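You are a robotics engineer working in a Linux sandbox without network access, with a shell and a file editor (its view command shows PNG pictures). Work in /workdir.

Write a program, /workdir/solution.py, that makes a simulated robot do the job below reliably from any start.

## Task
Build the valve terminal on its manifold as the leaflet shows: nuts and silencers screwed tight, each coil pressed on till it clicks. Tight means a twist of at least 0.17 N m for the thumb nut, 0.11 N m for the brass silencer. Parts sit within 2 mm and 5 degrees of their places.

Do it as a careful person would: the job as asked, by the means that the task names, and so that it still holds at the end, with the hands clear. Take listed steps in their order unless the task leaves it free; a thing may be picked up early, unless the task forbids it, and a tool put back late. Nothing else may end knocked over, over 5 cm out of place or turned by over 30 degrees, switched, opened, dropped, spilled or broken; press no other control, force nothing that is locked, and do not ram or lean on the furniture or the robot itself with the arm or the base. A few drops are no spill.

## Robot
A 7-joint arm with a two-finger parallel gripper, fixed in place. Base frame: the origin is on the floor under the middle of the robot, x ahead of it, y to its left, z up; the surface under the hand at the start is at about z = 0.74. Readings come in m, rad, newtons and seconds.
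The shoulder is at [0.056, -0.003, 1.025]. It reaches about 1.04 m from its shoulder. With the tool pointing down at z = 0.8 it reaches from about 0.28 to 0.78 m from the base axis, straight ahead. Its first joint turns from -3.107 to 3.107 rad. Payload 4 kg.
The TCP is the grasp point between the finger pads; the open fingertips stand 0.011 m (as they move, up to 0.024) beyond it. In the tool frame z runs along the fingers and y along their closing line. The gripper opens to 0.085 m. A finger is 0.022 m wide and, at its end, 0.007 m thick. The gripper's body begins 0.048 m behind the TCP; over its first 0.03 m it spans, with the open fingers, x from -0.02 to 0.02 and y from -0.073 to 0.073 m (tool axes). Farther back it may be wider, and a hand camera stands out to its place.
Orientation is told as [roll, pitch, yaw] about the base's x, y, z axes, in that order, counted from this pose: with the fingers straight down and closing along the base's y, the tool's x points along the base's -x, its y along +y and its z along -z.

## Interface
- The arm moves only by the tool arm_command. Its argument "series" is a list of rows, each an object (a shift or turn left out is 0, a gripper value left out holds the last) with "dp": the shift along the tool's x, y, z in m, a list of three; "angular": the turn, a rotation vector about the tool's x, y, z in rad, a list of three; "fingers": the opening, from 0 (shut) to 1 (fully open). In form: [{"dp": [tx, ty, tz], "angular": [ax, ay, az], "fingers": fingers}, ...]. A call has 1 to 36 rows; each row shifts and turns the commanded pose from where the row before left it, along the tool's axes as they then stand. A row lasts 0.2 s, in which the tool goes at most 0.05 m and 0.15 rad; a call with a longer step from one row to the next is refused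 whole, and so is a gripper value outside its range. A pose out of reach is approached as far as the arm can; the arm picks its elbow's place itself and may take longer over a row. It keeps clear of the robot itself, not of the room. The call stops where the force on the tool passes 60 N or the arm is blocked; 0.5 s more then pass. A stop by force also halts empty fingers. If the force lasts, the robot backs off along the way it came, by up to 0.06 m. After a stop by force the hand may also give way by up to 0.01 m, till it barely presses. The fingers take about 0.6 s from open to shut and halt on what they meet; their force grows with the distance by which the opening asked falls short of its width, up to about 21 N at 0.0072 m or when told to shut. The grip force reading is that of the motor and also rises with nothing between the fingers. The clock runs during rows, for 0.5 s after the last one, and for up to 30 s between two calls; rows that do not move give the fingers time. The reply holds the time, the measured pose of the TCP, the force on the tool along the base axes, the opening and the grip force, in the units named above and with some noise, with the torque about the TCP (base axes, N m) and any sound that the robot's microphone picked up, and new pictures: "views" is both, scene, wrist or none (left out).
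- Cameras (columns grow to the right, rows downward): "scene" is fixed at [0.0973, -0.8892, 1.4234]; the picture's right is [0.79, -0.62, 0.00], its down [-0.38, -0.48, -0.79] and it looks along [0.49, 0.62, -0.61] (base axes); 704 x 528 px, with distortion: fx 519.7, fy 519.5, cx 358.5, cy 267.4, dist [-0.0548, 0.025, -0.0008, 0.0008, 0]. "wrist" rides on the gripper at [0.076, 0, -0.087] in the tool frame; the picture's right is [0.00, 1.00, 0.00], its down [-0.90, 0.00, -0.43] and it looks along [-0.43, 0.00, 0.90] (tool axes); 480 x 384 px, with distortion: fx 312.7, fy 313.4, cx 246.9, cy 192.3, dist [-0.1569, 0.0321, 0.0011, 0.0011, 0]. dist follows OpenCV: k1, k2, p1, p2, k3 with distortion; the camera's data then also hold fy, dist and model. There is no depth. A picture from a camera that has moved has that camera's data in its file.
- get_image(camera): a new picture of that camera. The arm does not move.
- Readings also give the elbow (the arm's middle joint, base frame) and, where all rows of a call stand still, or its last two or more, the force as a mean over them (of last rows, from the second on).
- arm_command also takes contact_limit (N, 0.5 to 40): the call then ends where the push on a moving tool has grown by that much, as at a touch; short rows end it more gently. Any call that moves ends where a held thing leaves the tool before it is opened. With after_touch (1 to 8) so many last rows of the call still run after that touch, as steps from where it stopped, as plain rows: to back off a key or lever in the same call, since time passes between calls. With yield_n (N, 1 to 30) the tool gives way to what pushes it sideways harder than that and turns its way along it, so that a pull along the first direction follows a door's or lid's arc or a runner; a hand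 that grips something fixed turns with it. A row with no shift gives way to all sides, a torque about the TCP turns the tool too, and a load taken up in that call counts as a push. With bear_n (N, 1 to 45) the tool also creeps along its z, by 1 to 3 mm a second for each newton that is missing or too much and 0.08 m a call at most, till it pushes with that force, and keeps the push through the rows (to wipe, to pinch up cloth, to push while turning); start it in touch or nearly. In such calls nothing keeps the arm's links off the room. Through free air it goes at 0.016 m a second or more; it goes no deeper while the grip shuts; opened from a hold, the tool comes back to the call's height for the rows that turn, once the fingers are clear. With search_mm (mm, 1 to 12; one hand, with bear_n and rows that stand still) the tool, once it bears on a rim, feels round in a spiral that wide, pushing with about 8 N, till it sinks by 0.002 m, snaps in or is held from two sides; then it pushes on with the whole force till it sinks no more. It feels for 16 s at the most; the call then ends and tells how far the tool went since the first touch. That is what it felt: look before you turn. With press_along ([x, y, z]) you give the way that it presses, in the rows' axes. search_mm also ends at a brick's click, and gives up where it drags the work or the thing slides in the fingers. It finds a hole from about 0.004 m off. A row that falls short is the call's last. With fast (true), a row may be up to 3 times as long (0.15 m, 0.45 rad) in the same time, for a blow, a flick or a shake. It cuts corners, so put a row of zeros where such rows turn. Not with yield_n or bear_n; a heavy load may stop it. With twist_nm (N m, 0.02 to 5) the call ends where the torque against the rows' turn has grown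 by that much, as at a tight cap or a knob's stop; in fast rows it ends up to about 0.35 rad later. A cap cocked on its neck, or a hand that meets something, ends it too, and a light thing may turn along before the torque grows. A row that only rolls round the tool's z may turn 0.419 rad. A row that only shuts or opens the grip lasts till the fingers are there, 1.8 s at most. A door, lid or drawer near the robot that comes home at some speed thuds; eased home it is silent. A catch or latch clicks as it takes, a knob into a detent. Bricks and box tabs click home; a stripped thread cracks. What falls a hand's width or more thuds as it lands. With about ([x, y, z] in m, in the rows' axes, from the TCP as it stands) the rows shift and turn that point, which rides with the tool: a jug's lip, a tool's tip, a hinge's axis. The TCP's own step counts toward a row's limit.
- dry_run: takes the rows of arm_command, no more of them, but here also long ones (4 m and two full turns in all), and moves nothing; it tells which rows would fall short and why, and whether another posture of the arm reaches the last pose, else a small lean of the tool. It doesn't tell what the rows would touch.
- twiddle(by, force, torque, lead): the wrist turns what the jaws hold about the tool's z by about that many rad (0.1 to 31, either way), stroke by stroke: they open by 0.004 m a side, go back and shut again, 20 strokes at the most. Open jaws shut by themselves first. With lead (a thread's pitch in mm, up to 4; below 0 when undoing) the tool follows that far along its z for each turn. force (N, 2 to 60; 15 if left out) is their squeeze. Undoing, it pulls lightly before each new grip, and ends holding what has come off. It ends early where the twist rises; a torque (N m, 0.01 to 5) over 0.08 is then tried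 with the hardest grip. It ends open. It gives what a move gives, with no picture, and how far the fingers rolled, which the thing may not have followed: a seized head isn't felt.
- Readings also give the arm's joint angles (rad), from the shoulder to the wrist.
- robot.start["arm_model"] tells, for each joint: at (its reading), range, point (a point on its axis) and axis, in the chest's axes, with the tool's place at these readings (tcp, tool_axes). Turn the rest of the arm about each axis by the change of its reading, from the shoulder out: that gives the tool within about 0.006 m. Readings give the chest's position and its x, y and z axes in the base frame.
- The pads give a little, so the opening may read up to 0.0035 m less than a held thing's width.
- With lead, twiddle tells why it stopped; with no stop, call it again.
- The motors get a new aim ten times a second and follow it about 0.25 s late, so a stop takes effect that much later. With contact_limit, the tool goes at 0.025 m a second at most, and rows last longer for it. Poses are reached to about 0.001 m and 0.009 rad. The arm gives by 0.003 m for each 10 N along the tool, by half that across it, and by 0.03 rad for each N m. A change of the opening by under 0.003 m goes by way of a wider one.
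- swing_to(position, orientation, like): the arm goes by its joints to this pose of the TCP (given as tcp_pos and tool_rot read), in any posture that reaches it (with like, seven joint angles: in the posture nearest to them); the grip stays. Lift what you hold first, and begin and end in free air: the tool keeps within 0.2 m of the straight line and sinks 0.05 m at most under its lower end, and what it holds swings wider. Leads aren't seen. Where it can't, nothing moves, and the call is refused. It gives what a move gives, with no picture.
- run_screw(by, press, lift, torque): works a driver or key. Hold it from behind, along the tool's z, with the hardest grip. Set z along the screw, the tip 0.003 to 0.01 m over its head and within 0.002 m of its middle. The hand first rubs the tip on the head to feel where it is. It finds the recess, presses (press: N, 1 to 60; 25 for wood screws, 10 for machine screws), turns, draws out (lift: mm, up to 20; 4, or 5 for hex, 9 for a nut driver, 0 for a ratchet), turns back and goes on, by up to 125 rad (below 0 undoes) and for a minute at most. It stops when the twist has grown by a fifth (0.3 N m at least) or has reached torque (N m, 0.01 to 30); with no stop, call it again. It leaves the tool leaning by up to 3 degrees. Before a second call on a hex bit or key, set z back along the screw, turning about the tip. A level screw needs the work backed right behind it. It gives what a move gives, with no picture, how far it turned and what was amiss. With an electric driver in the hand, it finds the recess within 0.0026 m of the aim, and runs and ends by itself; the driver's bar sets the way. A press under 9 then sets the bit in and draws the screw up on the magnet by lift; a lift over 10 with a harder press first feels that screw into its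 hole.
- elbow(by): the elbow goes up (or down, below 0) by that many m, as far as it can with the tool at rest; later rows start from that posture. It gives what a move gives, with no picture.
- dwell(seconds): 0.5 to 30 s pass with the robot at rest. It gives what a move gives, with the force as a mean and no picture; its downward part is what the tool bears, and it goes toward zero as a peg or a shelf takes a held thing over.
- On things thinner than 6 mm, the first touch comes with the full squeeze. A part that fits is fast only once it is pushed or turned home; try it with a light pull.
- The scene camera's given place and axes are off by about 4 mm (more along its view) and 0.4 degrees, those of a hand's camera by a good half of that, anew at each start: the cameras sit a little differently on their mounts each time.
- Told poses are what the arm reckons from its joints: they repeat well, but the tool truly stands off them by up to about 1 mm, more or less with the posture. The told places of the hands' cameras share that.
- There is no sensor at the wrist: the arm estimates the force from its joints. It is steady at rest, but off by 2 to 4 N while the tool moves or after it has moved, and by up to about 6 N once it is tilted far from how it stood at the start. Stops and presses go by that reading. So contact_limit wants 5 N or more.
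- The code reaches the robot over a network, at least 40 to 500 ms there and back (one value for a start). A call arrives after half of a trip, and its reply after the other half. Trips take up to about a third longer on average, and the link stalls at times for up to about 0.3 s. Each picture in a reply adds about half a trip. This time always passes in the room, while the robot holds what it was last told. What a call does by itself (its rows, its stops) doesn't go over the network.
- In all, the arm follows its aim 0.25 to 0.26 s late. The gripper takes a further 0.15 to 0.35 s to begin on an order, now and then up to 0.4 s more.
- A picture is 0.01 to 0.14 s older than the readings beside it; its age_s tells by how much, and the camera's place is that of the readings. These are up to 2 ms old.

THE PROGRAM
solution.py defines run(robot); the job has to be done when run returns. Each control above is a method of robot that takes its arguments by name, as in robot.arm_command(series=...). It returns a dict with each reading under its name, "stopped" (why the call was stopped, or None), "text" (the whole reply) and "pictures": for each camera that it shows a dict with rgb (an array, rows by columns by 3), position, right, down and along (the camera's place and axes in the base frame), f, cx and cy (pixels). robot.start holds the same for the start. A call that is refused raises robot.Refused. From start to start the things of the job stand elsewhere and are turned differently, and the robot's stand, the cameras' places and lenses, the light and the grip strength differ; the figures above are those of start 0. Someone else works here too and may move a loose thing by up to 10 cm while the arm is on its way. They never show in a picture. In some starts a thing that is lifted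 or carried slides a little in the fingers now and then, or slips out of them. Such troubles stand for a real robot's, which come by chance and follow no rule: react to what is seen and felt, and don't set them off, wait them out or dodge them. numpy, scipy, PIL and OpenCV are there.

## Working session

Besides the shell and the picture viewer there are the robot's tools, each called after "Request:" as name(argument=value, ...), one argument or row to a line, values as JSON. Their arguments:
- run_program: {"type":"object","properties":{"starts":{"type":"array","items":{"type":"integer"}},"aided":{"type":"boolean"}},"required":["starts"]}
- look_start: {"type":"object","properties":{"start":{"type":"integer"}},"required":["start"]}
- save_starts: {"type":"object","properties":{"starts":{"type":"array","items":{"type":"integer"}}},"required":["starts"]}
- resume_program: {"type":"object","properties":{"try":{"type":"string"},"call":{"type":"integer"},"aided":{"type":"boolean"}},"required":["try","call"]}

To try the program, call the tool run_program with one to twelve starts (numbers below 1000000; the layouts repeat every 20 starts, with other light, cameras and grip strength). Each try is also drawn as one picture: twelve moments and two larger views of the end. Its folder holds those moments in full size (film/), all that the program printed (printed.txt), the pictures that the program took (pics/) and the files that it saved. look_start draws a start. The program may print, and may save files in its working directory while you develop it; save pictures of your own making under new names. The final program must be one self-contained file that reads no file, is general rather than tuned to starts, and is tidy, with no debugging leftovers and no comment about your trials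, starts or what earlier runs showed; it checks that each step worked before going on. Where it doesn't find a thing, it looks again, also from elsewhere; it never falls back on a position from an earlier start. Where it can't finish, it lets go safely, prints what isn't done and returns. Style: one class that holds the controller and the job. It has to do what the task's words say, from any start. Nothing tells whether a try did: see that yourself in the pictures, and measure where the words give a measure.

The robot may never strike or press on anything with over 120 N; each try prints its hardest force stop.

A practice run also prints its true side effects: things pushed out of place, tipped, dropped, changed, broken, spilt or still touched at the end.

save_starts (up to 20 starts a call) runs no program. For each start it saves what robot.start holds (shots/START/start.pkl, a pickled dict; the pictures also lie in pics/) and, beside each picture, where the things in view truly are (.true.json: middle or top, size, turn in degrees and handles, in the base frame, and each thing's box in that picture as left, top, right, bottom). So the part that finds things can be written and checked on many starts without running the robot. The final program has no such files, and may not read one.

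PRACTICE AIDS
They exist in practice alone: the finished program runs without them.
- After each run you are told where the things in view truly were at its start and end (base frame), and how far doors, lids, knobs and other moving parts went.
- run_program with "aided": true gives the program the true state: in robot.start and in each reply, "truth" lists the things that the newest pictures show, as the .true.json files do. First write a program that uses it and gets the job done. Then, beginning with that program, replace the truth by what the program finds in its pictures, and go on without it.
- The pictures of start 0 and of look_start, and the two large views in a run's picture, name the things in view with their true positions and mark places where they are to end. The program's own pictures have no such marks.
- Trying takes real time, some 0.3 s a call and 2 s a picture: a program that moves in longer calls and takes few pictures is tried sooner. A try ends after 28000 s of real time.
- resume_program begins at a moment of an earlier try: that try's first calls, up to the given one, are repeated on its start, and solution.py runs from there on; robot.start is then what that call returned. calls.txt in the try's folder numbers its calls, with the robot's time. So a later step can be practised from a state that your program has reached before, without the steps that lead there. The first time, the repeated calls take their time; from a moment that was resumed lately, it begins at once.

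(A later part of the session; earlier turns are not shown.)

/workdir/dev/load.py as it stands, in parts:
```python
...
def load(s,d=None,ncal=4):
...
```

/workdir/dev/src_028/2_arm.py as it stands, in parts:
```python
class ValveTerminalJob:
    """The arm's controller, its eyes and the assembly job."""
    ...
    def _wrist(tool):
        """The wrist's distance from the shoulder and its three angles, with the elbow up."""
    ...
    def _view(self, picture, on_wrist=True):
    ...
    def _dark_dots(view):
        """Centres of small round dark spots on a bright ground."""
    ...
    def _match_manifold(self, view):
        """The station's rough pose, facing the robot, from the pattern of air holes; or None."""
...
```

```bash
cd /workdir; export OMP_NUM_THREADS=1 OPENBLAS_NUM_THREADS=1; cat > /tmp/m.py <<'E'
import cv2,glob,numpy as np
fs=sorted(glob.glob('runs/028_start136/pics/*_wrist.png'))[1:5]
ims=[cv2.imread(f) for f in fs]
cv2.imwrite('/tmp/m136.png',np.vstack([np.hstack(ims[:2]),np.hstack(ims[2:4])]))
E
python3 /tmp/m.py; sed -n 140,474p src/1_head.py | grep -n "AIR_HOLES\|TABLE\b\|^TABLE\|THREADS\|STROKE\|PITCH\|LEAD_IN\|PROBES\|ROW_" ; grep -n -A8 "^THREADS\|^AIR_HOLES\|^LEAD_IN\|^PROBES" src/1_head.py
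```

```text
65:ROW_SHIFT, ROW_TURN, ROW_ROLL, ROWS_PER_CALL = 46.0, 0.145, 0.41, 36
287:TABLE_HEIGHT = 740.0
288:TABLE, BOARD = -34.0, -26.0
292:AIR_HOLES = np.array([(x, y, 0.0) for y in PLACES for x in (-11, 0, 11)])
295:MANIFOLD = ([box(57, 178, (TABLE - 20, BOARD), "ground"), box(38, 130, (BOARD, 0)),
306:LEAD_IN = {"seal plate": (12, 0.8), "blue valve": (8, 0), "red valve": (8, 0),
311:PROBES = ([turn(yaw * Z) for yaw in (0, 0, 0.008, -0.008)]
317:THREADS = {"thumb nut": Record(width=24, tips=5, twist=0.17),
319:PITCH, STROKE = 1.0, 5.6
322:NEIGHBOURS = [box((-86, 154), (-900, -459), (TABLE - 20, BOARD), "ground"),
323:              box((-68, 50), (-900, -485), (TABLE, -4), "mixed"),
324:              rod(25, (TABLE, -6), "mixed", 110, -510), rod(13, (TABLE, 90), "mixed", 110, -510),
325:              box((-86, 154), (-900, -560), (TABLE, 70), "mixed"),
326:              box((190, 400), (-1000, -555), (TABLE, 270), "mixed")]
329:LEAFLET_POSE = shift(205, 0, TABLE) @ turn(0.524 * Y)
431:AIR_HOLES = np.array([(x, y, 0.0) for y in PLACES for x in (-11, 0, 11)])
432-STUDS = ((-10, -110), (-10, 110))
433-PORTS = ((18, 148), (18, -148))
434-MANIFOLD = ([box(57, 178, (TABLE - 20, BOARD), "ground"), box(38, 130, (BOARD, 0)),
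435-             box(38, (130, 166), (BOARD, 0), "dark"), box(38, (-166, -130), (BOARD, 0), "dark")]
436-            + [box((38, 53.5), (y - 13, y + 13), (-19, -10), "blue") for y in PLACES]
437-            + [box((x - 2.5, x + 2.5), (y - 2.5, y + 2.5), (0, 12))
438-               for y in PLACES for x in (-23, 23)]
439-            + [rod(4, (BOARD, BOARD + 1), x=x, y=y) for x in (-48, 48) for y in (-170, 170)]
--
445:LEAD_IN = {"seal plate": (12, 0.8), "blue valve": (8, 0), "red valve": (8, 0),
446-           "blanking block": (8, 0), "clamp bar": (18, 0), "thumb nut": (9.5, 5.6),
447-           "solenoid coil": (20, 1.5), "brass silencer": (7, 3.3)}
448-
449-# How a part is tried on its seat: twice squarely, turned a little either way, then in two rings.
450:PROBES = ([turn(yaw * Z) for yaw in (0, 0, 0.008, -0.008)]
451-          + [shift(*apply(turn((first + k) * PI / 3 * Z), radius * X))
452-             for radius, first in ((1.3, 0), (2.4, 0.5)) for k in (0, 3, 1, 4, 2, 5)])
453-
454-# For each threaded part: its width, how high over its foot the fingertips turn it, and the
455-# twist (N m) that it has to bear.
456:THREADS = {"thumb nut": Record(width=24, tips=5, twist=0.17),
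457-           "brass silencer": Record(width=20, tips=29, twist=0.11)}
458-PITCH, STROKE = 1.0, 5.6
459-
460-# The kit of the next workplace, with its leaflet.
461-NEIGHBOURS = [box((-86, 154), (-900, -459), (TABLE - 20, BOARD), "ground"),
462-              box((-68, 50), (-900, -485), (TABLE, -4), "mixed"),
463-              rod(25, (TABLE, -6), "mixed", 110, -510), rod(13, (TABLE, 90), "mixed", 110, -510),
464-              box((-86, 154), (-900, -560), (TABLE, 70), "mixed"),
```

View /tmp/m136.png

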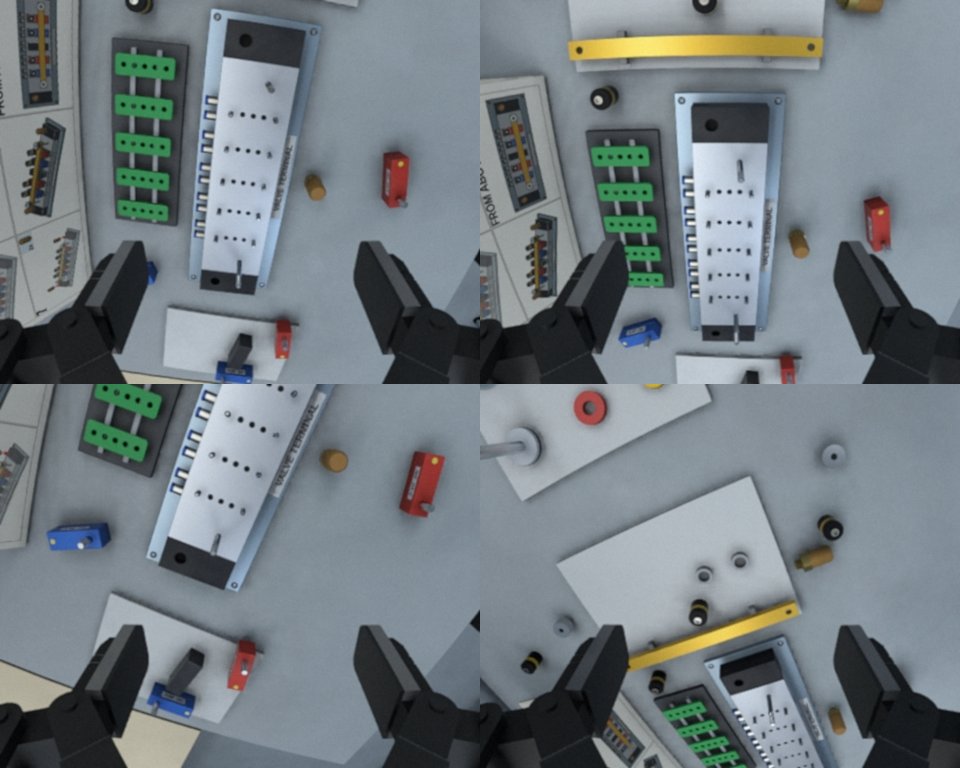

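```bash
cd /workdir; export OMP_NUM_THREADS=1 OPENBLAS_NUM_THREADS=1; cat > dev/dots.py <<'E'
import sys,glob,json,cv2,numpy as np,importlib
sys.path.insert(0,'/workdir')
ns={}
exec(''.join(open(f).read() for f in sorted(glob.glob('/workdir/src/[0-9]*.py'))),ns)
globals().update(ns)
def job():
    j=ValveTerminalJob.__new__(ValveTerminalJob); j.mount=np.eye(4); j.tool=np.eye(4); j.opening=85; j.white=None
    return j
def view(j,f):
    d=json.load(open(f[:-4]+'.json')); d['rgb']=cv2.imread(f)[...,::-1].copy()
    return j._view(d)
if __name__=='__main__':
    for run in sys.argv[1:]:
        j=job()
        fs=sorted(glob.glob(f'/workdir/runs/{run}/pics/*_wrist.png'))[1:3]
        for f in fs:
            v=view(j,f); d=j._dark_dots(v); m=j._match_manifold(v)
            print(run,f[-14:],len(d),None if m is None else m[:3,3].round(1))
E
python3 dev/dots.py 028_start136 028_start120; head -c 600 runs/028_start136/pics/004_wrist.json; python3 - <<'E'
import cv2,numpy as np
im=cv2.imread('/workdir/runs/028_start136/pics/004_wrist.png')
g=cv2.cvtColor(im,cv2.COLOR_BGR2GRAY).astype(np.float32)
ground=cv2.morphologyEx(g,cv2.MORPH_CLOSE,cv2.getStructuringElement(cv2.MORPH_ELLIPSE,(19,19)))
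d=1-g/ground
np.set_printoptions(linewidth=200)
print((d[179:188,232:262]*100).astype(int))
print((d[235:244,225:255]*100).astype(int))
E
```

```text
028_start136 /004_wrist.png 87 None
028_start136 /007_wrist.png 68 None
028_start120 /003_wrist.png 81 [ 559.5 -190.8  774. ]
028_start120 /007_wrist.png 66 [ 559.7 -190.7  774. ]
{"position": [0.5733, -0.0299, 1.0938], "right": [-0.9902, -0.1397, 0.0021], "down": [-0.1254, 0.8956, 0.4268], "along": [-0.0615, 0.4224, -0.9044], "f": 312.7, "cx": 246.9, "cy": 192.3, "fy": 313.4, "dist": [-0.1569, 0.0321, 0.0011, 0.0011, 0], "model": "radial", "age_s": 0.016}[[28 32 24 11  4  1  0  0  0  1  2  2  1  0  0  0  1  0  0  0  0  0  0  0  1  1  2  3  5  6]
 [59 65 53 31  9  1  0  0  2  9 18 21 14  5  1  0  0  0  0  0  1  2  1  0  2  1  3  5  6  8]
 [74 84 73 42 12  2  0  0  6 29 48 52 39 18  3  1  1  1  2  7 13 13  9  2  2  2  4  5  6  9]
 [58 69 60 34  9  2  0  0 10 43 73 79 60 29  5  1  1  1  9 29 42 42 29 11  2  2  4  5  6  9]
 [29 39 32 17  4  0  0  1 10 41 72 75 57 27  4  0  0  2 16 48 72 71 48 19  3  0  3  4  6 10]
 [ 7 13 11  5  2  0  0  1  6 26 45 48 35 15  2  0  1  4 21 53 79 76 46 17  2  0  2  4  7 16]
 [ 0  2  2  1  1  1  0  1  2  9 17 18 13  4  1  1  1  4 14 38 55 52 30  9  1  1  2  5 11 22]
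 [ 1  1  1  1  0  0  1  1  0  2  3  3  2  1  1  1  0  1  5 15 23 21 12  3  0  2  2  4 10 25]
 [ 1  2  2  2  1  1  1  1  0  0  0  0  1  0  0  1  1  1  0  3  5  3  1  0  0  1  1  2  7 26]]
[[14 14  8  1  0  0  0  1  0  2  1  0  0  0  0  0  0  1  0  0  0  1  2  2  2  3  4  6  5  5]
 [41 42 28  9  1  0  1  2  7 14 13  6  2  0  1  1  1  1  2  2  1  1  2  3  3  4  6  6  6  6]
 [67 71 47 18  3  0  0  7 26 43 43 26  6  1  1  1  2  8 12 11  6  1  1  3  4  6  6  7  7  8]
 [63 67 44 18  5  0  0 13 43 70 70 42 12  2  1  1  8 28 38 36 22  6  1  3  5  6  8 10 13 12]
 [34 35 23 10  3  1  1 13 41 66 65 38 11  0  0  2 15 44 67 65 40 11  3  3  5  7 13 20 27 22]
 [ 8  9  6  4  3  2  1  7 21 34 34 19  4  0  0  1 14 42 67 64 37 10  2  3  5  9 20 38 46 38]
 [ 2  2  3  4  3  2  2  2  5  8  6  3  0  0  0  0  6 21 37 35 19  5  2  2  4 10 25 47 55 45]
 [ 3  4  5  4  5  4  5  3  2  2  0  0  0  0  0  0  0  4  9  9  5  2  2  3  4 10 26 47 55 47]
 [ 4  4  5  5  5  4  6  5  3  2  0  0  0  0  0  0  0  0  0  0  1  2  3  3  4  9 26 50 58 48]]
```

```bash
cd /workdir; sed -n 335,390p runs/028_start122/calls.txt | cut -c1-160; ls runs/028_start122/pics | tail -12; cat runs/028_start122/printed.txt
```

```text
335 653.4 s arm_command
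336 655.5 s arm_command
337 657.5 s dwell
338 659.3 s arm_command
339 660.4 s arm_command
340 661.5 s arm_command
341 663.4 s arm_command
342 666.6 s arm_command
343 668.3 s arm_command
344 669.8 s arm_command
345 674.9 s arm_command
346 679.9 s arm_command
347 681.6 s arm_command
348 683.1 s arm_command
349 688.4 s arm_command
350 690.1 s arm_command
351 695.1 s arm_command
352 696.5 s dwell
353 697.0 s get_image
354 699.0 s arm_command
355 700.8 s arm_command
356 702.7 s dwell
357 703.9 s arm_command
358 705.0 s arm_command
359 706.1 s arm_command
360 708.2 s arm_command
361 710.1 s dwell
362 711.2 s arm_command
363 712.3 s arm_command
364 713.4 s arm_command
365 715.4 s arm_command
366 717.3 s dwell
367 718.4 s arm_command
368 719.5 s arm_command
369 720.6 s arm_command
370 722.3 s arm_command
371 723.6 s arm_command
372 724.7 s arm_command
373 726.4 s arm_command
374 727.7 s arm_command
375 729.0 s arm_command
376 732.0 s arm_command
377 733.9 s arm_command
378 735.4 s arm_command
379 737.4 s arm_command
380 742.4 s arm_command
381 743.9 s arm_command
382 745.4 s arm_command
383 746.9 s arm_command
384 748.6 s arm_command
385 750.9 s arm_command
386 758.1 s swing_to
361_wrist.json
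361_wrist.png
365_wrist.json
365_wrist.png
368_wrist.json
368_wrist.png
371_wrist.json
371_wrist.png
378_wrist.json
378_wrist.png
399_wrist.json
399_wrist.png
Stopped: the thumb nut isn't on its thread any more. Not done: the thumb nuts, the solenoid coils, the brass silencers.
```

```bash
cd /workdir; ls runs/028_start122/film; python3 - <<'E'
import cv2,glob,numpy as np
a=cv2.imread('/workdir/runs/028_start122/pics/399_wrist.png');b=cv2.imread('/workdir/runs/028_start122/pics/378_wrist.png')
fs=sorted(glob.glob('/workdir/runs/028_start122/film/*'))
print(fs[-3:])
c=cv2.imread(fs[-1]);d=cv2.imread(fs[-2])
print(c.shape)
c=cv2.resize(c,(640,480));d=cv2.resize(d,(640,480))
top=np.hstack([cv2.resize(b,(640,512)),cv2.resize(a,(640,512))])
cv2.imwrite('/tmp/m122.png',np.vstack([top,np.hstack([d,c])]))
E
```

```text
00_0s.png
01_25s.png
02_49s.png
03_113s.png
04_143s.png
05_180s.png
06_225s.png
07_281s.png
08_353s.png
09_486s.png
10_620s.png
11_758s.png
['/workdir/runs/028_start122/film/09_486s.png', '/workdir/runs/028_start122/film/10_620s.png', '/workdir/runs/028_start122/film/11_758s.png']
(400, 640, 3)
```

View /tmp/m122.png

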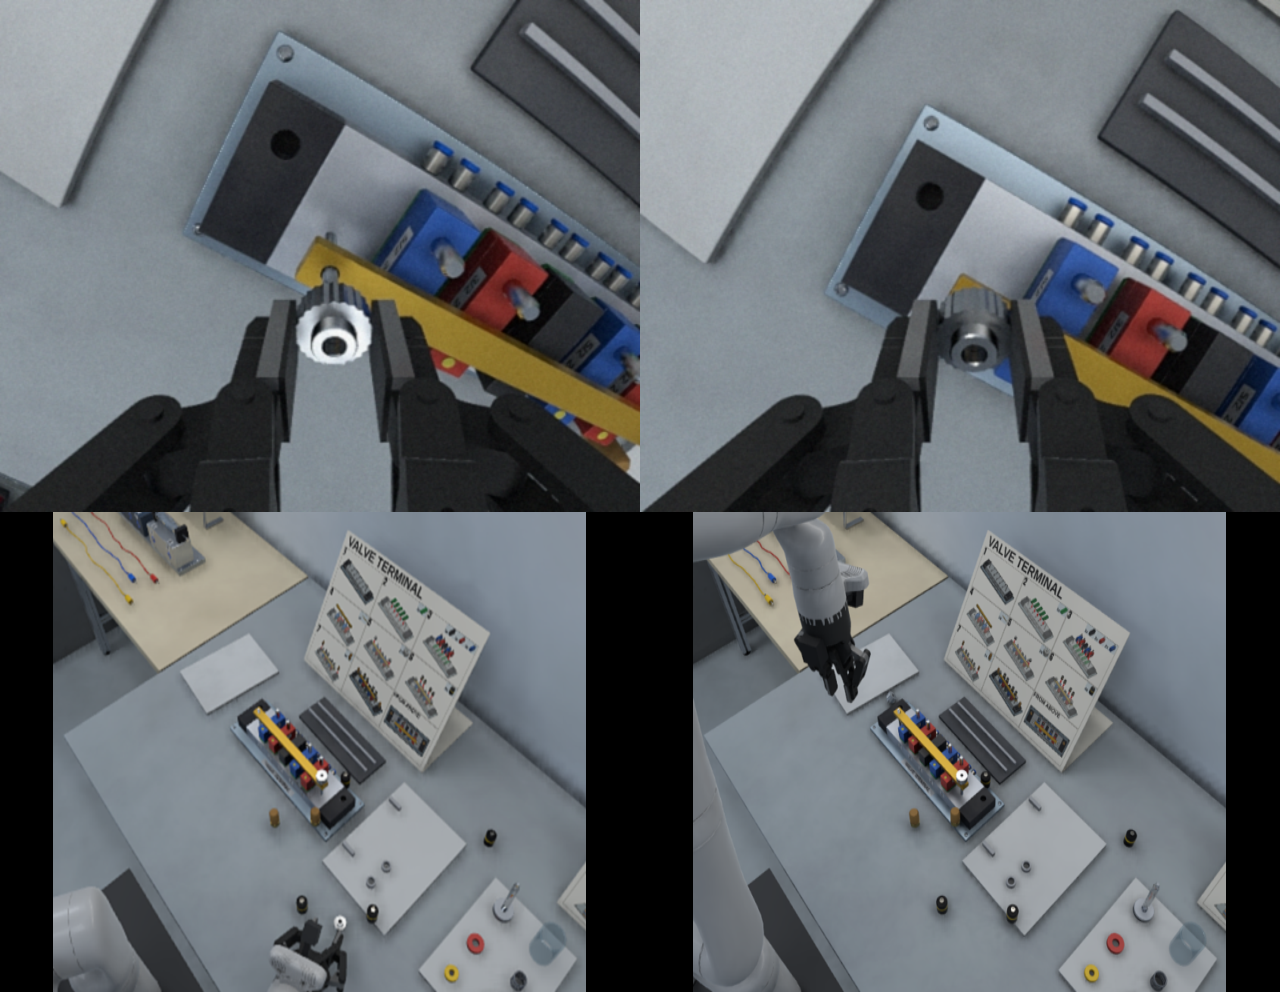

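```bash
cd /workdir; python3 - <<'E'
def show(run,a,b):
    L=[l.split() for l in open(f'runs/{run}/calls.txt')]
    t=[float(l[1]) for l in L]
    out=[]
    for i in range(a,min(b,len(L))):
        n=L[i][3]
        out.append((f"[{L[i][0]}]" if int(L[i][0])%10==0 else "")+({'arm_command':'','dwell':'d','get_image':'IMG','swing_to':'SW','elbow':'E'}.get(n,n))+f"{t[i]-t[i-1]:.1f}")
    print(run,len(L),' '.join(out))
show('028_start122',300,390)
show('028_start138',330,1000)
E
```

```text
028_start122 386 4.6 1.1 1.5 4.5 1.3 4.4 1.1 1.5 4.4 [310]1.6 1.6 2.3 E2.5 d1.4 IMG0.4 4.0 d1.5 IMG0.4 26.9 [320]d1.4 IMG0.4 6.4 d1.4 IMG0.4 5.1 d1.4 IMG0.5 1.4 3.1 [330]2.0 1.7 4.2 d1.4 IMG0.4 2.2 2.1 d2.0 1.8 1.1 [340]1.1 1.9 3.2 1.7 1.5 5.1 5.0 1.7 1.5 5.3 [350]1.7 5.0 d1.4 IMG0.5 2.0 1.8 d1.9 1.2 1.1 1.1 [360]2.1 d1.9 1.1 1.1 1.1 2.0 d1.9 1.1 1.1 1.1 [370]1.7 1.3 1.1 1.7 1.3 1.3 3.0 1.9 1.5 2.0 [380]5.0 1.5 1.5 1.5 1.7 2.3 SW7.2
028_start138 819 1.6 1.9 d1.8 2.7 1.4 1.5 1.4 5.0 1.0 [340]1.4 4.7 1.4 4.4 1.0 1.5 4.7 1.7 4.6 1.0 [350]1.4 4.6 1.3 4.8 1.0 1.5 4.7 1.3 4.7 1.0 [360]1.5 4.6 1.4 4.8 1.0 1.5 4.7 1.5 1.6 4.6 [370]1.4 0.9 1.1 2.6 1.5 2.9 1.1 1.5 7.3 2.4 [380]5.4 1.0 1.4 6.7 1.4 5.9 1.0 1.4 5.4 6.2 [390]2.2 5.9 1.0 1.4 5.8 6.2 2.3 5.9 1.0 1.5 [400]4.9 5.6 1.7 1.6 4.3 E2.0 1.5 1.0 1.0 2.6 [410]1.5 3.3 1.0 1.5 6.4 1.4 6.0 1.0 1.4 6.6 [420]1.4 6.3 1.0 1.4 5.5 5.5 1.4 6.0 1.0 1.5 [430]5.8 5.4 1.6 6.1 1.0 1.4 5.4 5.4 1.5 6.1 [440]1.1 1.4 5.8 5.4 1.6 6.0 1.0 1.6 5.4 5.4 [450]1.4 6.0 1.0 1.4 5.5 5.5 1.4 5.9 1.1 1.5 [460]6.2 5.7 2.1 1.8 d1.4 IMG0.3 5.9 E2.3 1.2 1.0 [470]1.1 2.6 1.5 3.3 1.0 1.3 5.8 5.4 1.7 5.7 [480]1.1 1.4 5.5 5.4 1.8 5.7 1.1 1.4 5.8 6.2 [490]2.1 5.8 1.0 1.4 3.2 6.8 2.2 1.6 d1.4 IMG0.4 [500]2.3 d1.4 IMG0.2 10.9 E2.5 d1.4 IMG0.3 1.6 3.1 1.7 [510]1.6 3.1 d1.3 IMG0.2 1.7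 1.0 1.0 2.8 2.1 2.0 [520]1.6 d1.4 IMG0.3 2.1 d1.4 IMG0.3 8.1 d1.3 IMG0.3 1.5 [530]3.0 1.6 1.7 3.0 d1.3 IMG0.3 1.7 1.0 1.0 2.9 [540]2.0 1.7 d1.3 IMG0.3 2.6 d1.3 IMG0.3 4.5 d1.3 IMG0.3 [550]1.4 2.8 1.6 1.6 4.3 d1.4 IMG0.3 1.3 3.2 d1.8 [560]1.4 1.6 2.3 d1.3 IMG0.4 2.5 d1.4 IMG0.3 1.4 3.0 [570]1.5 1.7 3.6 d1.3 IMG0.3 1.7 2.8 1.6 1.7 d1.3 [580]IMG0.3 2.6 d1.4 IMG0.3 2.8 d1.3 IMG0.4 1.3 2.9 1.4 [590]1.7 2.9 d1.3 IMG0.4 1.7 1.1 1.0 3.0 1.5 1.6 [600]d1.4 IMG0.3 2.0 d1.3 IMG0.3 2.9 d1.4 IMG0.3 1.3 3.0 [610]1.5 1.6 3.7 d1.5 IMG0.3 1.7 2.0 d1.8 3.4 1.4 [620]1.4 1.6 5.0 1.1 1.4 4.4 1.4 4.5 1.1 1.5 [630]4.3 1.4 4.4 1.0 1.4 4.4 1.4 1.6 4.1 E1.7 [640]1.3 1.0 1.1 2.6 1.6 2.9 1.0 1.3 6.5 1.7 [650]5.6 1.0 1.5 7.3 2.5 5.8 1.0 1.4 5.5 5.4 [660]1.5 5.8 1.0 1.5 5.8 5.4 1.7 5.9 1.0 1.4 [670]5.5 6.2 2.2 5.9 1.0 1.4 5.5 5.4 1.5 5.8 [680]1.1 1.4 5.6 5.3 1.5 5.8 1.0 1.6 5.5 5.3 [690]1.4 5.8 1.0 1.4 5.4 5.5 1.4 1.6 d1.3 IMG0.4 [700]4.9 d1.4 IMG0.4 5.6 d1.3 IMG0.3 1.3 3.1 1.6 1.6 [710]6.8 d1.4 IMG0.3 1.5 1.1 1.1 3.0 d1.9 1.4 1.7 [720]2.3 E1.9 d1.4 IMG0.3 2.5 d1.2 IMG0.4 1.2 2.9 1.5 [730]1.6 2.9 d1.4 IMG0.3 1.8 1.0 1.0 1.7 3.2 1.6 [740]1.4 1.4 4.8 1.0 1.5 4.0 1.6 4.4 1.0 1.4 [750]4.1 1.2 4.2 1.1 1.4 4.1 1.4 1.6 4.0 E1.7 [760]1.4 2.7 1.8 3.3 1.0 1.4 6.4 1.5 5.9 1.0 [770]1.6 6.7 1.7 6.1 1.0 1.4 5.4 6.2 2.5 6.1 [780]1.1 1.2 5.4 5.4 1.4 6.2 1.1 1.4 5.4 5.4 [790]1.7 6.2 1.0 1.5 5.4 5.4 1.4 6.2 1.0 1.4 [800]5.5 5.5 1.4 6.3 1.1 1.4 5.4 5.4 1.4 6.1 [810]1.0 1.4 6.2 6.1 1.4 1.6 d1.4 IMG0.3 2.7 SW9.5
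```

```bash
cd /workdir; cat dev/twist.py; cat dev/harness.py; cat dev/build.sh
```

```text
class T(ValveTerminalJob):
    def _bears(s, t):
        a = s.reply['joint angles'][6]; ok = super()._bears(t); print('  bears', round(t, 3), ok, round(a, 2), round(a - s.reply['joint angles'][6], 2), s.reply['stopped'], s.reply['contact_force'], s.nuts())
        return ok
    def nuts(s):
        r = s.robot.get_image(camera='scene')
        return [(round(t['centre'][2], 4), t.get('turn', t.get('yaw'))) for t in r.get('truth', []) if t['name'] == 'thumb nut']
def run(robot):
    j = T(robot); j.fixtures = {'table': [box(2000, 2000, (0, TABLE_HEIGHT), "ground")]}
    part = Record(kind='thumb nut', pose=shift(*j.tool[:3, 3] - (5 + fingertip(24)) * Z + 0.4 * Z))
    print('start', j.nuts())
    print(j._tighten(part, 0), j.nuts())
    tool = j._turning_pose(part, np.arctan2(part.pose[1, 3], part.pose[0, 3]) + PI); j._travel(tool @ shift(z=-HOVER), 32); j._slide(tool, 4.0)
    for k in range(2):
        j._regrip(part, -STROKE); j._roll(-STROKE, PITCH, 0.2); print('undo', j.nuts())
    j._grip(32); j._slide(j.aim @ shift(z=-HOVER), 12.0)
    print(j._tighten(part, 0), j.nuts())


import pickle, base64, zlib, traceback, time as _time
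STATE = None
class Proxy:
    def __init__(s, r): s.r = r; s.n = 0; s.start = r.start; s.Refused = r.Refused; s.truth = []; s.trace = open('trace.txt', 'w')
    def __getattr__(s, k):
        f = getattr(s.r, k)
        def g(**a):
            s.n += 1; r = f(**a)
            if r.get('truth'): s.truth = r['truth']
            if k != 'get_image':
                opts = {q: v for q, v in a.items() if q != 'series'}
                print(s.n, k, len(a.get('series', [])), opts or '', f"t{r['time']:.1f}", (np.array(r['tcp_pos']) * 1000).round(1), 'r', np.round(r['tool_rot'], 2), 'F', r['contact_force'], f"w{r['width'] * 1000:.1f}", 'j', np.round(r['joint angles'], 2), 'STOP' if r['stopped'] else '', file=s.trace, flush=True)
            extra = [l[:90] for l in r['text'].split('\n') if l and not l.startswith(('time','tcp_pos','tool_rot','contact_force','width','grasp_force','joint','elbow','chest','torque','mean force','truth','picture','age'))]
            if k != 'get_image' and extra and not (k == 'elbow' or 'changed by as much' in extra[0] and len(extra) == 1): print('     !', s.n, k, extra)
            return r
        return g
def deg(p): return round(float(np.degrees(np.arccos(np.clip(p[2, 2], -1, 1)))), 1)
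class Dev(ValveTerminalJob):
    def __init__(s, robot):
        s.tiles = []; s.saved = []; s.events = []; s.quiet = 0; s.fits = []
        super().__init__(robot)
    def say(s, *a): print(f'[{s.robot.n} {s.reply["time"]:.0f}]', *a)
    def event(s, *a): s.say(*a); s.events.append(f'{s.robot.n} ' + ' '.join(map(str, a)))
    def true(s, kind, c):
        T = [t for t in s.robot.truth if t['name'] == kind]
        if not T: return ''
        t = min(T, key=lambda t: norm(np.array(t['centre']) * 1000 - c)); e = np.array(t['centre']) * 1000 - c
        return f'true{e.round(1)} t{t["tilt"]}' if norm(e) < 30 else ''
    def tile(s, v, kind, pose, text, size=200):
        c = apply(pose, MIDDLES[kind]); u = s._project(v, c); h = 313 * (26 if is_round(kind) else 45 if kind != 'clamp bar' else 110) / norm(c - v.pose[:3, 3]); k = size / 2 / h
        im = cv2.warpAffine(v.rgb, np.array([[k, 0, size / 2 - k * u[0]], [0, k, size / 2 - k * u[1]]]), (size, size), flags=cv2.INTER_CUBIC)
        for q in s._project(v, s._outline(SHAPES[kind], pose, v, v.hand).points): cv2.circle(im, tuple(np.int32(((q - u) * k + size / 2).round())), 0, (255, 0, 255), -1)
        cv2.putText(im, f'{s.robot.n} {text}', (2, 11), 0, .4, (255, 255, 0)); s.tiles.append(im)
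    def _snap(s):
        s.view = super()._snap(); v = s.view
        s.saved.append(dict(n=s.robot.n, tool=s.tool, told=v.told, opening=s.opening, k=len(s.saved) + 1, truth=s.robot.truth, held=s.held and (s.held.kind, s.held.grip, s.held.anchor),
                            parts=[dict(kind=p.kind, pose=p.pose, match=p.match, built=p.built) for p in s.parts]))
        return v
    def _take_stock(s, *a):
        super()._take_stock(*a); s.say('stock', [(p.kind[:5], round(float(p.match), 2), deg(p.pose)) for p in s.parts if p.match < .7 or deg(p.pose) > 0], len(s.parts)); s.check('stock')
        if len(s.parts) != 19: s.event('STOCK', len(s.parts))
    def told(s, part, p, what):
        s.say('plan', part.kind, middle_of(part).round(), 'tilt', deg(part.pose), f'm{part.match:.2f}', what, p and f'c{p.cost:.1f} w{p.grip.width}/{p.opening} a{p.grip.anchor.round()} lean{180-deg(part.pose @ p.twin @ p.grip.pose):.0f}>{180-deg(p.goal @ p.grip.pose):.0f} g{deg(p.goal):.0f}' + ' ROUGH' * p.grip.rough)
        return p
    def _planner(s, part, *a):
        f = super()._planner(part, *a)
        return lambda goals, final=False: s.told(part, f(goals, final), 'final') if final else f(goals)
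    def _plan_restand(s, part):
        p = s.told(part, super()._plan_restand(part), 'stage')
        if p and p.grip.rough: s.event('ROUGH', part.kind)
        return p
    def _pick(s, part, plan, views):
        s.picking = part; ok = super()._pick(part, plan, views)
        s.say('pick', ok, f'w{s.opening:.1f}', ok and (part.grip @ plan.grip.pose)[:3, 3].round(1))
        if not ok: s.event('NOPICK', part.kind)
        return ok
    def _stays(s, part, views):
        ok = super()._stays(part, views)
        if getattr(s, 'picking', None) is part: s.tile(s.view, part.kind, part.pose, 'pick'); s.picking = None; s.say('  hover', ok, s.true(part.kind, middle_of(part)))
        return ok
    def _grip(s, w):
        z = s.reply['contact_force'][2], bool(s.reply['stopped']); super()._grip(w)
        if w == 0 and not s.held and not s.quiet: s.say('  shut', f'w{s.opening:.1f} g{s.reply["grasp_force"]} tip{s.tool[2, 3] - fingertip(s.opening):.1f}', z, s.reply['contact_force'])
    def _measure_in_hand(s):
        part = s.held; g = part.grip; r = super()._measure_in_hand()
        d = lambda pose: np.r_[apply(inv(s.tool) @ pose, part.anchor) - apply(g, part.anchor), np.degrees(rotation_of(inv(s.tool) @ pose @ inv(g)))].round(1)
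        s.say('  hand', f'{s._judge(part.kind, s.tool @ part.grip, [s.view], [], .1).match:.2f}', d(s.tool @ part.grip)[[0, 2, 4]], s.true(part.kind, apply(s.tool @ part.grip, MIDDLES[part.kind])))
        s.tile(s.view, part.kind, s.tool @ part.grip, 'hand')
    def _lower(s, goal, *a):
        h = super()._lower(goal, *a)
        if not s.held: return h
        s.say('  lower', round(h, 1), 'xy', (s.tool @ s.held.grip - goal)[:2, 3].round(1), s.reply['contact_force'], bool(s.reply['stopped']))
        if h > 2.2: s.event('HIGH', s.held.kind, round(h, 1))
        return h
    def _is_seated(s, part):
        ok = super()._is_seated(part); s.tile(s.view, part.kind, part.pose, 'seat'); m = middle_of(part); others = s._around(m, part)
        pose = s._fit(part.kind, part.pose, [s.view], others, (2, 2, 0.3, 0.005, 0.005, 0.05), (2.5, 1.5, 1)); f = s._judge(part.kind, pose, [s.view], others)
        s.say('seated', ok, round(float(f.match), 2), (middle_of(f) - m).round(1), s.true(part.kind, m))
        if not ok: s.event('UNSEATED', part.kind)
        return ok
    def _lose(s, part):
        s.event('LOST', part.kind, apply(inv(s.station), s.tool[:3, 3]).round()); super()._lose(part)
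    def _search_near(s, kind, point):
        if not s._missing(kind): return
        known = list(s.parts); super()._search_near(kind, point)
        new = [p for p in s.parts if not any(p is q for q in known)]
        s.event('NEAR', kind, [(apply(inv(s.station), middle_of(p)).round().tolist(), deg(p.pose), round(float(p.match), 2), s.true(p.kind, middle_of(p))) for p in new])
        for p in new: s.tile(s.view, p.kind, p.pose, 'found')
    def _go_home(s):
        s.event('HOME', np.round(s.reply['joint angles'], 1), s.reply['stopped'] or ''); return super()._go_home()
    def _set_aside(s):
        s.event('ASIDE', s.held.kind); return super()._set_aside()
    def _search_bench(s, kind):
        s.event('SEARCH', kind); return super()._search_bench(kind)
    def _make_room(s, part):
        s.event('ROOM', part.kind); return super()._make_room(part)
    def _holds_fast(s):
        z = s.tool[2, 3]; f = s.reply['contact_force'][2]; ok = super()._holds_fast(); s.say('  pull', ok, f, s.reply['contact_force'][2], round(s.tool[2, 3] - z, 1))
        if not ok: s.event('NOTFAST', s.held.kind)
        return ok
    def _start_thread(s):
        ok = super()._start_thread(); s.say('  thread', ok, ok and round(s.held.to_go, 2)); return ok
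    def _press_home(s):
        if not s.clicked: s.event('NOCLICK')
        return super()._press_home()
    def _tighten(s, part, *a, **k):
        s.quiet = 1; n = s.robot.n; ok = super()._tighten(part, *a, **k); s.quiet = 0; s.check('tight'); return ok
    def _bears(s, t):
        a = s.reply['joint angles'][6]; ok = super()._bears(t); s.say('  bears', round(t, 3), ok, round(a - s.reply['joint angles'][6], 2), s.reply['grasp_force'])
        if not ok: s.event('LOOSE', round(t, 2))
        return ok
    def _confirm(s, part, *a):
        super()._confirm(part, *a)
        if part.kind == 'solenoid coil': s.check('coil')
    def _done(s, kind, seat):
        for p in s.parts:
            if p.built and p.kind == kind and norm(p.pose[:3, 3] - seat[:3, 3]) < 12: return p
    def _lay(s, kind, seat):
        if not s._done(kind, seat): super()._lay(kind, seat); s.check(kind)
    def _press_on(s, seat):
        if not s._done('solenoid coil', seat): super()._press_on(seat)
    def _screw_on(s, kind, seat):
        p = s._done(kind, seat)
        if not p: p = super()._screw_on(kind, seat); s.check(kind)
        return p
    def _screw_nuts(s):
        if not any(p.built and p.kind == 'solenoid coil' for p in s.parts): super()._screw_nuts()
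    def check(s, name):
        s.say('CHECK', name)
        keep = {k: getattr(s, k) for k in ('mount', 'white', 'station', 'fixtures', 'parts')}
        pickle.dump(keep, open(f'state{s.robot.n}.pkl', 'wb'))
    def _find_things(s):
        if STATE: vars(s).update(pickle.loads(zlib.decompress(base64.b64decode(STATE))))
        else: super()._find_things()
    def finish(s):
        for k in range(0, len(s.tiles), 40):
            T = s.tiles[k:k + 40]; T += [0 * T[0]] * (-len(T) % 8)
            cv2.imwrite(f'tiles{k // 40}.png', np.vstack([np.hstack(T[i:i + 8]) for i in range(0, len(T), 8)])[..., ::-1])
        pickle.dump(dict(snaps=s.saved, **{k: getattr(s, k) for k in ('mount', 'white', 'station', 'fixtures')}), open('snaps.pkl', 'wb'))
def run(robot):
    np.set_printoptions(precision=2, suppress=True, linewidth=200)
    j = Dev(Proxy(robot))
    try: main(j)
    except BaseException: traceback.print_exc(file=__import__('sys').stdout); j.events.append('CRASH')
    j.finish(); j.say('END', f'cpu {_time.process_time():.0f}'); print(' ' * 2600); print('; '.join(j.events)[-700:], j.doubts, sum(p.built for p in j.parts))
def main(j):
    j.work()
#!/bin/bash
# usage: build.sh [extra.py|-] [state.pkl]   -> dev solution with logging
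cd /workdir
cat src/[0-9]*.py dev/harness.py > solution.py
if [ -n "$1" ] && [ "$1" != "-" ]; then cat $1 >> solution.py; fi
if [ -n "$2" ]; then python -c "
import base64,zlib,sys
print('STATE=%r'%base64.b64encode(zlib.compress(open('$2','rb').read())).decode())" >> solution.py; fi
python -m pyflakes solution.py 2>/dev/null | head; python -c "import ast;ast.parse(open('solution.py').read())"
```

```bash
cd /workdir; ls -d runs/014* runs/015* runs/026* runs/027*; for r in runs/026_start105 runs/027_start105; do echo $r; head -40 $r/printed.txt | cut -c1-190; done; grep -i -h "torq\|tz\|Tz" runs/014*/printed.txt | head -40 | cut -c1-200
```

```text
runs/014_start0
runs/015_start0
runs/026_start105
runs/027_start105
runs/026_start105
[{'name': 'thumb nut', 'centre': [0.55, 0.1, 0.821], 'size': [0.024, 0.024, 0.018], 'yaw': -116.0, 'tilt': 0, 'foot_top_z': [0.812, 0.83]}]
[(0.1, 0.821, -116.0), (0.32, 0.821, 169.0)]
twiddle 0.187 j7 0.39 T-0.03>0.05 w23.6 g20.8 ['fingers rolled: 0.0', 'strokes: 2', 'stopped: the twist at ']
twiddle 0.187 j7 0.53 T0.04>-0.08 w23.6 g20.5 ['fingers rolled: 0.995', 'strokes: 2']
twiddle 0.187 j7 0.61 T-0.14>-0.12 w23.9 g21.0 ['fingers rolled: 0.035', 'strokes: 2', 'stopped: the twist at ']
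twiddle 0.187 j7 0.75 T-0.06>-0.08 w23.9 g21.0 ['fingers rolled: 0.279', 'strokes: 2', 'stopped: the twist at ']
twiddle 0.187 j7 -0.07 T-0.07>-0.03 w23.9 g20.8 ['fingers rolled: 0.035', 'strokes: 2', 'stopped: the twist at ']
twiddle 0.187 j7 -0.67 T-0.05>-0.08 w23.6 g21.0 ['fingers rolled: 0.035', 'strokes: 2', 'stopped: the twist at ']
twiddle 0.187 j7 1.21 T-0.14>-0.09 w23.9 g21.0 ['fingers rolled: 0.995', 'strokes: 1']
[(0.1, 0.821, -115.0), (0.32, 0.821, 169.0)]
twiddle 0.17 j7 0.61 T0.00>-0.03 w23.6 g20.4 ['fingers rolled: 0.995', 'strokes: 1']
twiddle 0.17 j7 0.54 T-0.07>-0.13 w23.6 g20.7 ['fingers rolled: 0.035', 'strokes: 2', 'stopped: the twist at ']
twiddle 0.17 j7 0.66 T-0.06>-0.08 w23.9 g20.5 ['fingers rolled: 0.175', 'strokes: 2', 'stopped: the twist at ']
twiddle 0.17 j7 0.74 T0.07>-0.03 w23.9 g20.6 ['fingers rolled: 0.279', 'strokes: 2', 'stopped: the twist at ']
twiddle 0.17 j7 -0.09 T0.04>0.06 w23.9 g20.9 ['fingers rolled: 0.279', 'strokes: 2', 'stopped: the twist at ']
twiddle 0.17 j7 -0.58 T0.05>-0.04 w23.6 g21.2 ['fingers rolled: 0.035', 'strokes: 2', 'stopped: the twist at ']
twiddle 0.17 j7 1.16 T-0.06>0.14 w23.9 g21.3 ['fingers rolled: 0.035', 'strokes: 2', 'stopped: the twist at ']
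[(0.1, 0.821, -115.0), (0.32, 0.821, 170.0)]
probe 0.17 ['0.60 T-0.11>0.05 w23.6 g20.8 STOP 0.02', '0.71 T-0.15>-0.10 w23.6 g20.9 STOP 0.06', '0.84 T-0.05>-0.06 w23.9 g20.9 STOP 0.18', '0.89 T0.00>-0.03 w23.9 g20.8 STOP 0.34', '0.14 T-
probe 0.187 ['0.67 T0.01>0.01 w23.6 g20.8 STOP 0.01', '0.78 T0.10>0.05 w23.6 g20.7 STOP 0.05', '0.90 T0.00>-0.02 w23.9 g20.3 STOP 0.19', '0.92 T-0.02>-0.05 w23.9 g20.0 STOP 0.30', '0.18 T0.0
probe 0.21 ['0.75 T0.06>0.07 w23.6 g21.3 STOP 0.43', '0.69 T0.02>0.08 w23.6 g20.6 STOP 0.09', '0.80 T0.03>0.05 w23.9 g20.6 free 0.53', '0.75 T0.11>0.17 w23.9 g21.1 free 0.56', '-0.14 T0.01>0
open ripple [-0.01, -0.05, -0.09, -0.02, -0.02, -0.1, -0.08, -0.17, -0.03, -0.02, -0.16, -0.04, -0.13, -0.06, 0.03, -0.06, -0.11, 0.0, -0.02, 0.0, -0.04, -0.04, 0.04, -0.06]
runs/027_start105
start [(0.821, -116.0), (0.821, 169.0)]
  bears 0.187 True 2.18 0.14 stopped in row 5: the torque grew by the amount asked; the commanded pose is now the measured one [1.1, -0.8, 0.1] [(0.821, -116.0), (0.821, 169.0)]
True [(0.821, -116.0), (0.821, 169.0)]
undo [(0.821, -116.0), (0.821, 169.0)]
undo [(0.821, -116.0), (0.821, 170.0)]
  bears 0.187 True 2.3 0.14 stopped in row 5: the torque grew by the amount asked; the commanded pose is now the measured one [-1.0, -1.1, 1.3] [(0.821, -116.0), (0.821, 169.0)]
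True [(0.821, -116.0), (0.821, 169.0)]
[18 398] fed True j7 0.215 j3 0.309 yaw 150.2 Tz -0.05 F [-1.7, -0.1, 4.9] w23.6 g20.4 [-0.3  0.1 37.3] [(0.826, -69.0, 0)]
[19 399]  before j7 0.215 j3 0.309 yaw 150.2 Tz -0.04 F [-1.8, -0.1, 5.3] w23.6 g21.1 [-0.3  0.1 37.4] 
[21 402]  pull1.5 j7 0.213 j3 0.309 yaw 150.2 Tz -0.05 F [-0.5, 0.2, 0.1] w23.6 g21.1 [-0.4  0.2 38.6] 
[24 405]  pull2.5 j7 0.213 j3 0.309 yaw 150.2 Tz -0.07 F [-0.6, 0.1, -0.1] w23.6 g20.7 [-0.6  0.2 39.3] [(0.829, -69.0, 0)]
[25 406]  back j7 0.199 j3 0.314 yaw 149.7 Tz -0.01 F [-2.2, 0.2, 5.7] w23.6 g20.9 [ 0.  -0.1 37.1] 
[27 409] first 2.63 j7 -1.922 j3 1.328 yaw -0.5 Tz 0.04 F [-0.7, 0.3, 4.9] w23.6 g21.0 [ 0.1  0.5 36.6] [(0.826, 138.0, 0)]
[28 411]  before j7 -1.922 j3 1.328 yaw -0.5 Tz 0.03 F [-0.6, 0.2, 5.4] w23.6 g20.7 [ 0.1  0.5 36.6] 
[30 413]  pull1.5 j7 -1.922 j3 1.328 yaw -0.5 Tz 0.03 F [0.6, -0.7, -2.6] w23.2 g20.5 [ 0.2  0.5 36.6] 
[33 415]  pull2.5 j7 -1.922 j3 1.326 yaw -0.5 Tz 0.04 F [0.5, -0.2, -5.6] w23.2 g20.6 [ 0.2  0.5 36.6] [(0.826, 137.0, 0)]
[34 417]  back j7 -1.923 j3 1.326 yaw -0.5 Tz 0.02 F [-0.5, 0.7, 2.9] w23.2 g20.7 [ 0.2  0.5 36.6] 
[40 430] stroke True 4.69 g6.1 j7 -1.716 j3 1.161 yaw 14.0 Tz -0.1 F [-2.1, 0.4, 1.4] w23.2 g4.9 [ 0.   0.3 28.5] [(0.825, -119.0, 0)]
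[46 442] stroke True 4.69 g3.8 j7 -1.756 j3 1.073 yaw 14.0 Tz -0.07 F [-1.5, 0.4, 0.6] w23.2 g4.1 [ 0.   0.5 28. ] [(0.825, -28.0, 0)]
[52 454] stroke True 4.69 g4.4 j7 -1.721 j3 1.159 yaw 14.0 Tz -0.08 F [-1.8, -0.1, 0.7] w23.6 g6.2 [-0.1  0.5 28. ] [(0.824, 67.0, 0)]
[58 467] stroke True 4.69 g6.0 j7 -1.772 j3 1.038 yaw 14.1 Tz -0.05 F [-1.1, 0.9, 2.1] w23.6 g5.9 [-0.2  0.2 28.2] [(0.823, 168.0, 0)]
[64 479] stroke True 4.69 g6.0 j7 -1.716 j3 1.157 yaw 14.0 Tz -0.02 F [-2.1, 0.6, 1.0] w23.2 g5.1 [-0.2  0.2 28.3] [(0.822, -89.0, 0)]
[70 491] stroke True 4.69 g4.1 j7 -1.775 j3 1.042 yaw 13.5 Tz -0.14 F [-2.8, 0.1, 2.5] w23.2 g4.7 [-0.1  0.2 28. ] [(0.822, 1.0, 0)]
[126 580] fed True j7 -0.152 j3 -0.079 yaw 165.0 Tz 0.06 F [-2.8, 0.1, 6.3] w23.2 g21.1 [ 0.1  0.1 37. ] [(0.827, -31.0, 0)]
[127 582]  before j7 -0.15 j3 -0.079 yaw 165.0 Tz 0.09 F [-2.7, 0.0, 6.1] w23.2 g19.8 [ 0.1  0.1 37. ] 
[129 585]  pull1.5 j7 -0.152 j3 -0.079 yaw 165.0 Tz 0.01 F [-0.8, 0.2, 0.2] w23.2 g20.9 [ 0.2 -0.  37.5] 
[132 588]  pull2.5 j7 -0.15 j3 -0.079 yaw 165.0 Tz -0.04 F [-1.2, -0.7, 0.1] w23.2 g20.9 [ 0.   0.2 39.7] [(0.829, -31.0, 0)]
[133 590]  back j7 -0.169 j3 -0.103 yaw 164.9 Tz -0.02 F [-2.5, 0.0, 7.1] w23.2 g20.6 [ 0.3  0.4 36.9] 
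[135 593] first 2.50 j7 -1.916 j3 1.058 yaw 22.0 Tz 0.02 F [-4.4, 0.8, 6.6] w23.2 g20.8 [-0.4  0.3 36.7] [(0.827, -174.0, 0)]
[136 594]  before j7 -1.918 j3 1.059 yaw 22.0 Tz -0.01 F [-4.5, 0.9, 6.4] w23.2 g20.7 [-0.4  0.3 36.7] 
[138 597]  pull1.5 j7 -1.92 j3 1.059 yaw 22.0 Tz 0.01 F [-0.9, -1.8, -3.6] w23.2 g20.7 [-0.3  0.3 36.8] 
[141 599]  pull2.5 j7 -1.922 j3 1.059 yaw 22.0 Tz 0.02 F [-0.1, -1.9, -5.7] w23.2 g20.9 [-0.3  0.4 36.8] [(0.827, -174.0, 0)]
[142 601]  back j7 -1.918 j3 1.058 yaw 22.0 Tz -0.06 F [-3.4, 1.6, 6.2] w23.2 g20.7 [-0.3  0.3 36.8] 
[148 614] stroke True 5.30 g4.6 j7 -1.829 j3 1.309 yaw 18.8 Tz 0.02 F [-3.5, 0.4, 2.1] w23.2 g4.6 [ 0.   0.6 29.1] [(0.826, -115.0, 0)]
[154 627] stroke True 5.30 g4.2 j7 -1.868 j3 1.23 yaw 18.6 Tz 0.02 F [-2.0, -1.6, 2.1] w23.2 g4.2 [-0.5  0.4 28.6] [(0.825, -53.0, 0)]
[160 640] stroke True 5.30 g4.3 j7 -1.826 j3 1.309 yaw 18.7 Tz -0.01 F [-1.6, -0.3, 1.2] w23.6 g4.1 [-0.4  0.6 28.8] [(0.824, 9.0, 0)]
[166 653] stroke True 5.30 g3.5 j7 -1.899 j3 1.171 yaw 18.7 Tz -0.08 F [-3.8, 1.1, 2.1] w23.6 g5.8 [-1. -0. 28.] [(0.823, 71.0, 0)]
[172 666] stroke True 5.30 g4.0 j7 -1.843 j3 1.279 yaw 18.6 Tz -0.14 F [-3.8, -0.8, 0.8] w23.2 g5.5 [-0.1  0.6 28.8] [(0.822, 125.0, 0)]
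[178 679] stroke True 5.30 g4.4 j7 -1.895 j3 1.168 yaw 18.8 Tz -0.18 F [-1.2, -0.1, 1.0] w23.6 g4.5 [-0.3  0.2 27.8] [(0.822, -172.0, 0)]
[184 692] stroke True 5.30 g4.3 j7 -1.906 j3 1.166 yaw 18.8 Tz 0.03 F [-2.9, 0.2, -0.1] w23.6 g6.2 [-0.4  0.6 27.2] [(0.821, -112.0, 0)]
[194 712] stroke True 5.50 g6.1 j7 -2.126 j3 1.143 yaw -9.1 Tz -0.05 F [-2.1, 0.3, -0.1] w23.6 g5.2 [ 1.1  0.3 28. ] [(0.821, 99.0, 0)]
[200 726] stroke True 5.50 g6.8 j7 -2.124 j3 1.168 yaw -9.3 Tz -0.07 F [-1.9, 0.8, 0.4] w23.6 g6.0 [-0.2  0.5 27.6] [(0.821, 58.0, 0)]
[215 743] step 0.02 mean -0.005 j7 0.365 j3 -0.913 yaw -161.0 Tz -0.05 F [0.1, -0.8, 0.9] w23.6 g20.8 [ 0.6 -0.  28.5] [(0.821, 58.0, 0)]
[219 746] step 0.02 mean -0.01 j7 0.351 j3 -0.909 yaw -162.0 Tz -0.01 F [-0.8, -0.1, -0.1] w23.6 g20.5 [ 0.6 -0.1 28.5] [(0.821, 58.0, 0)]
[223 749] step 0.03 mean -0.035 j7 0.316 j3 -0.902 yaw -163.8 Tz -0.03 F [-0.1, 0.1, 0.1] w23.6 g20.9 [ 0.7  0.1 28.4] [(0.821, 58.0, 0)]
[227 753] step 0.05 mean -0.03 j7 0.272 j3 -0.89 yaw -166.7 Tz -0.04 F [-1.2, -0.3, 0.7] w23.2 g20.4 [ 0.5 -0.1 28.4] [(0.821, 56.0, 0)]
[231 756] step 0.1 mean -0.005 j7 0.187 j3 -0.867 yaw -172.4 Tz 0.02 F [-0.7, -0.2, 1.4] w23.2 g21.3 [ 0.4 -0.1 28.4] [(0.821, 51.0, 0)]
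```

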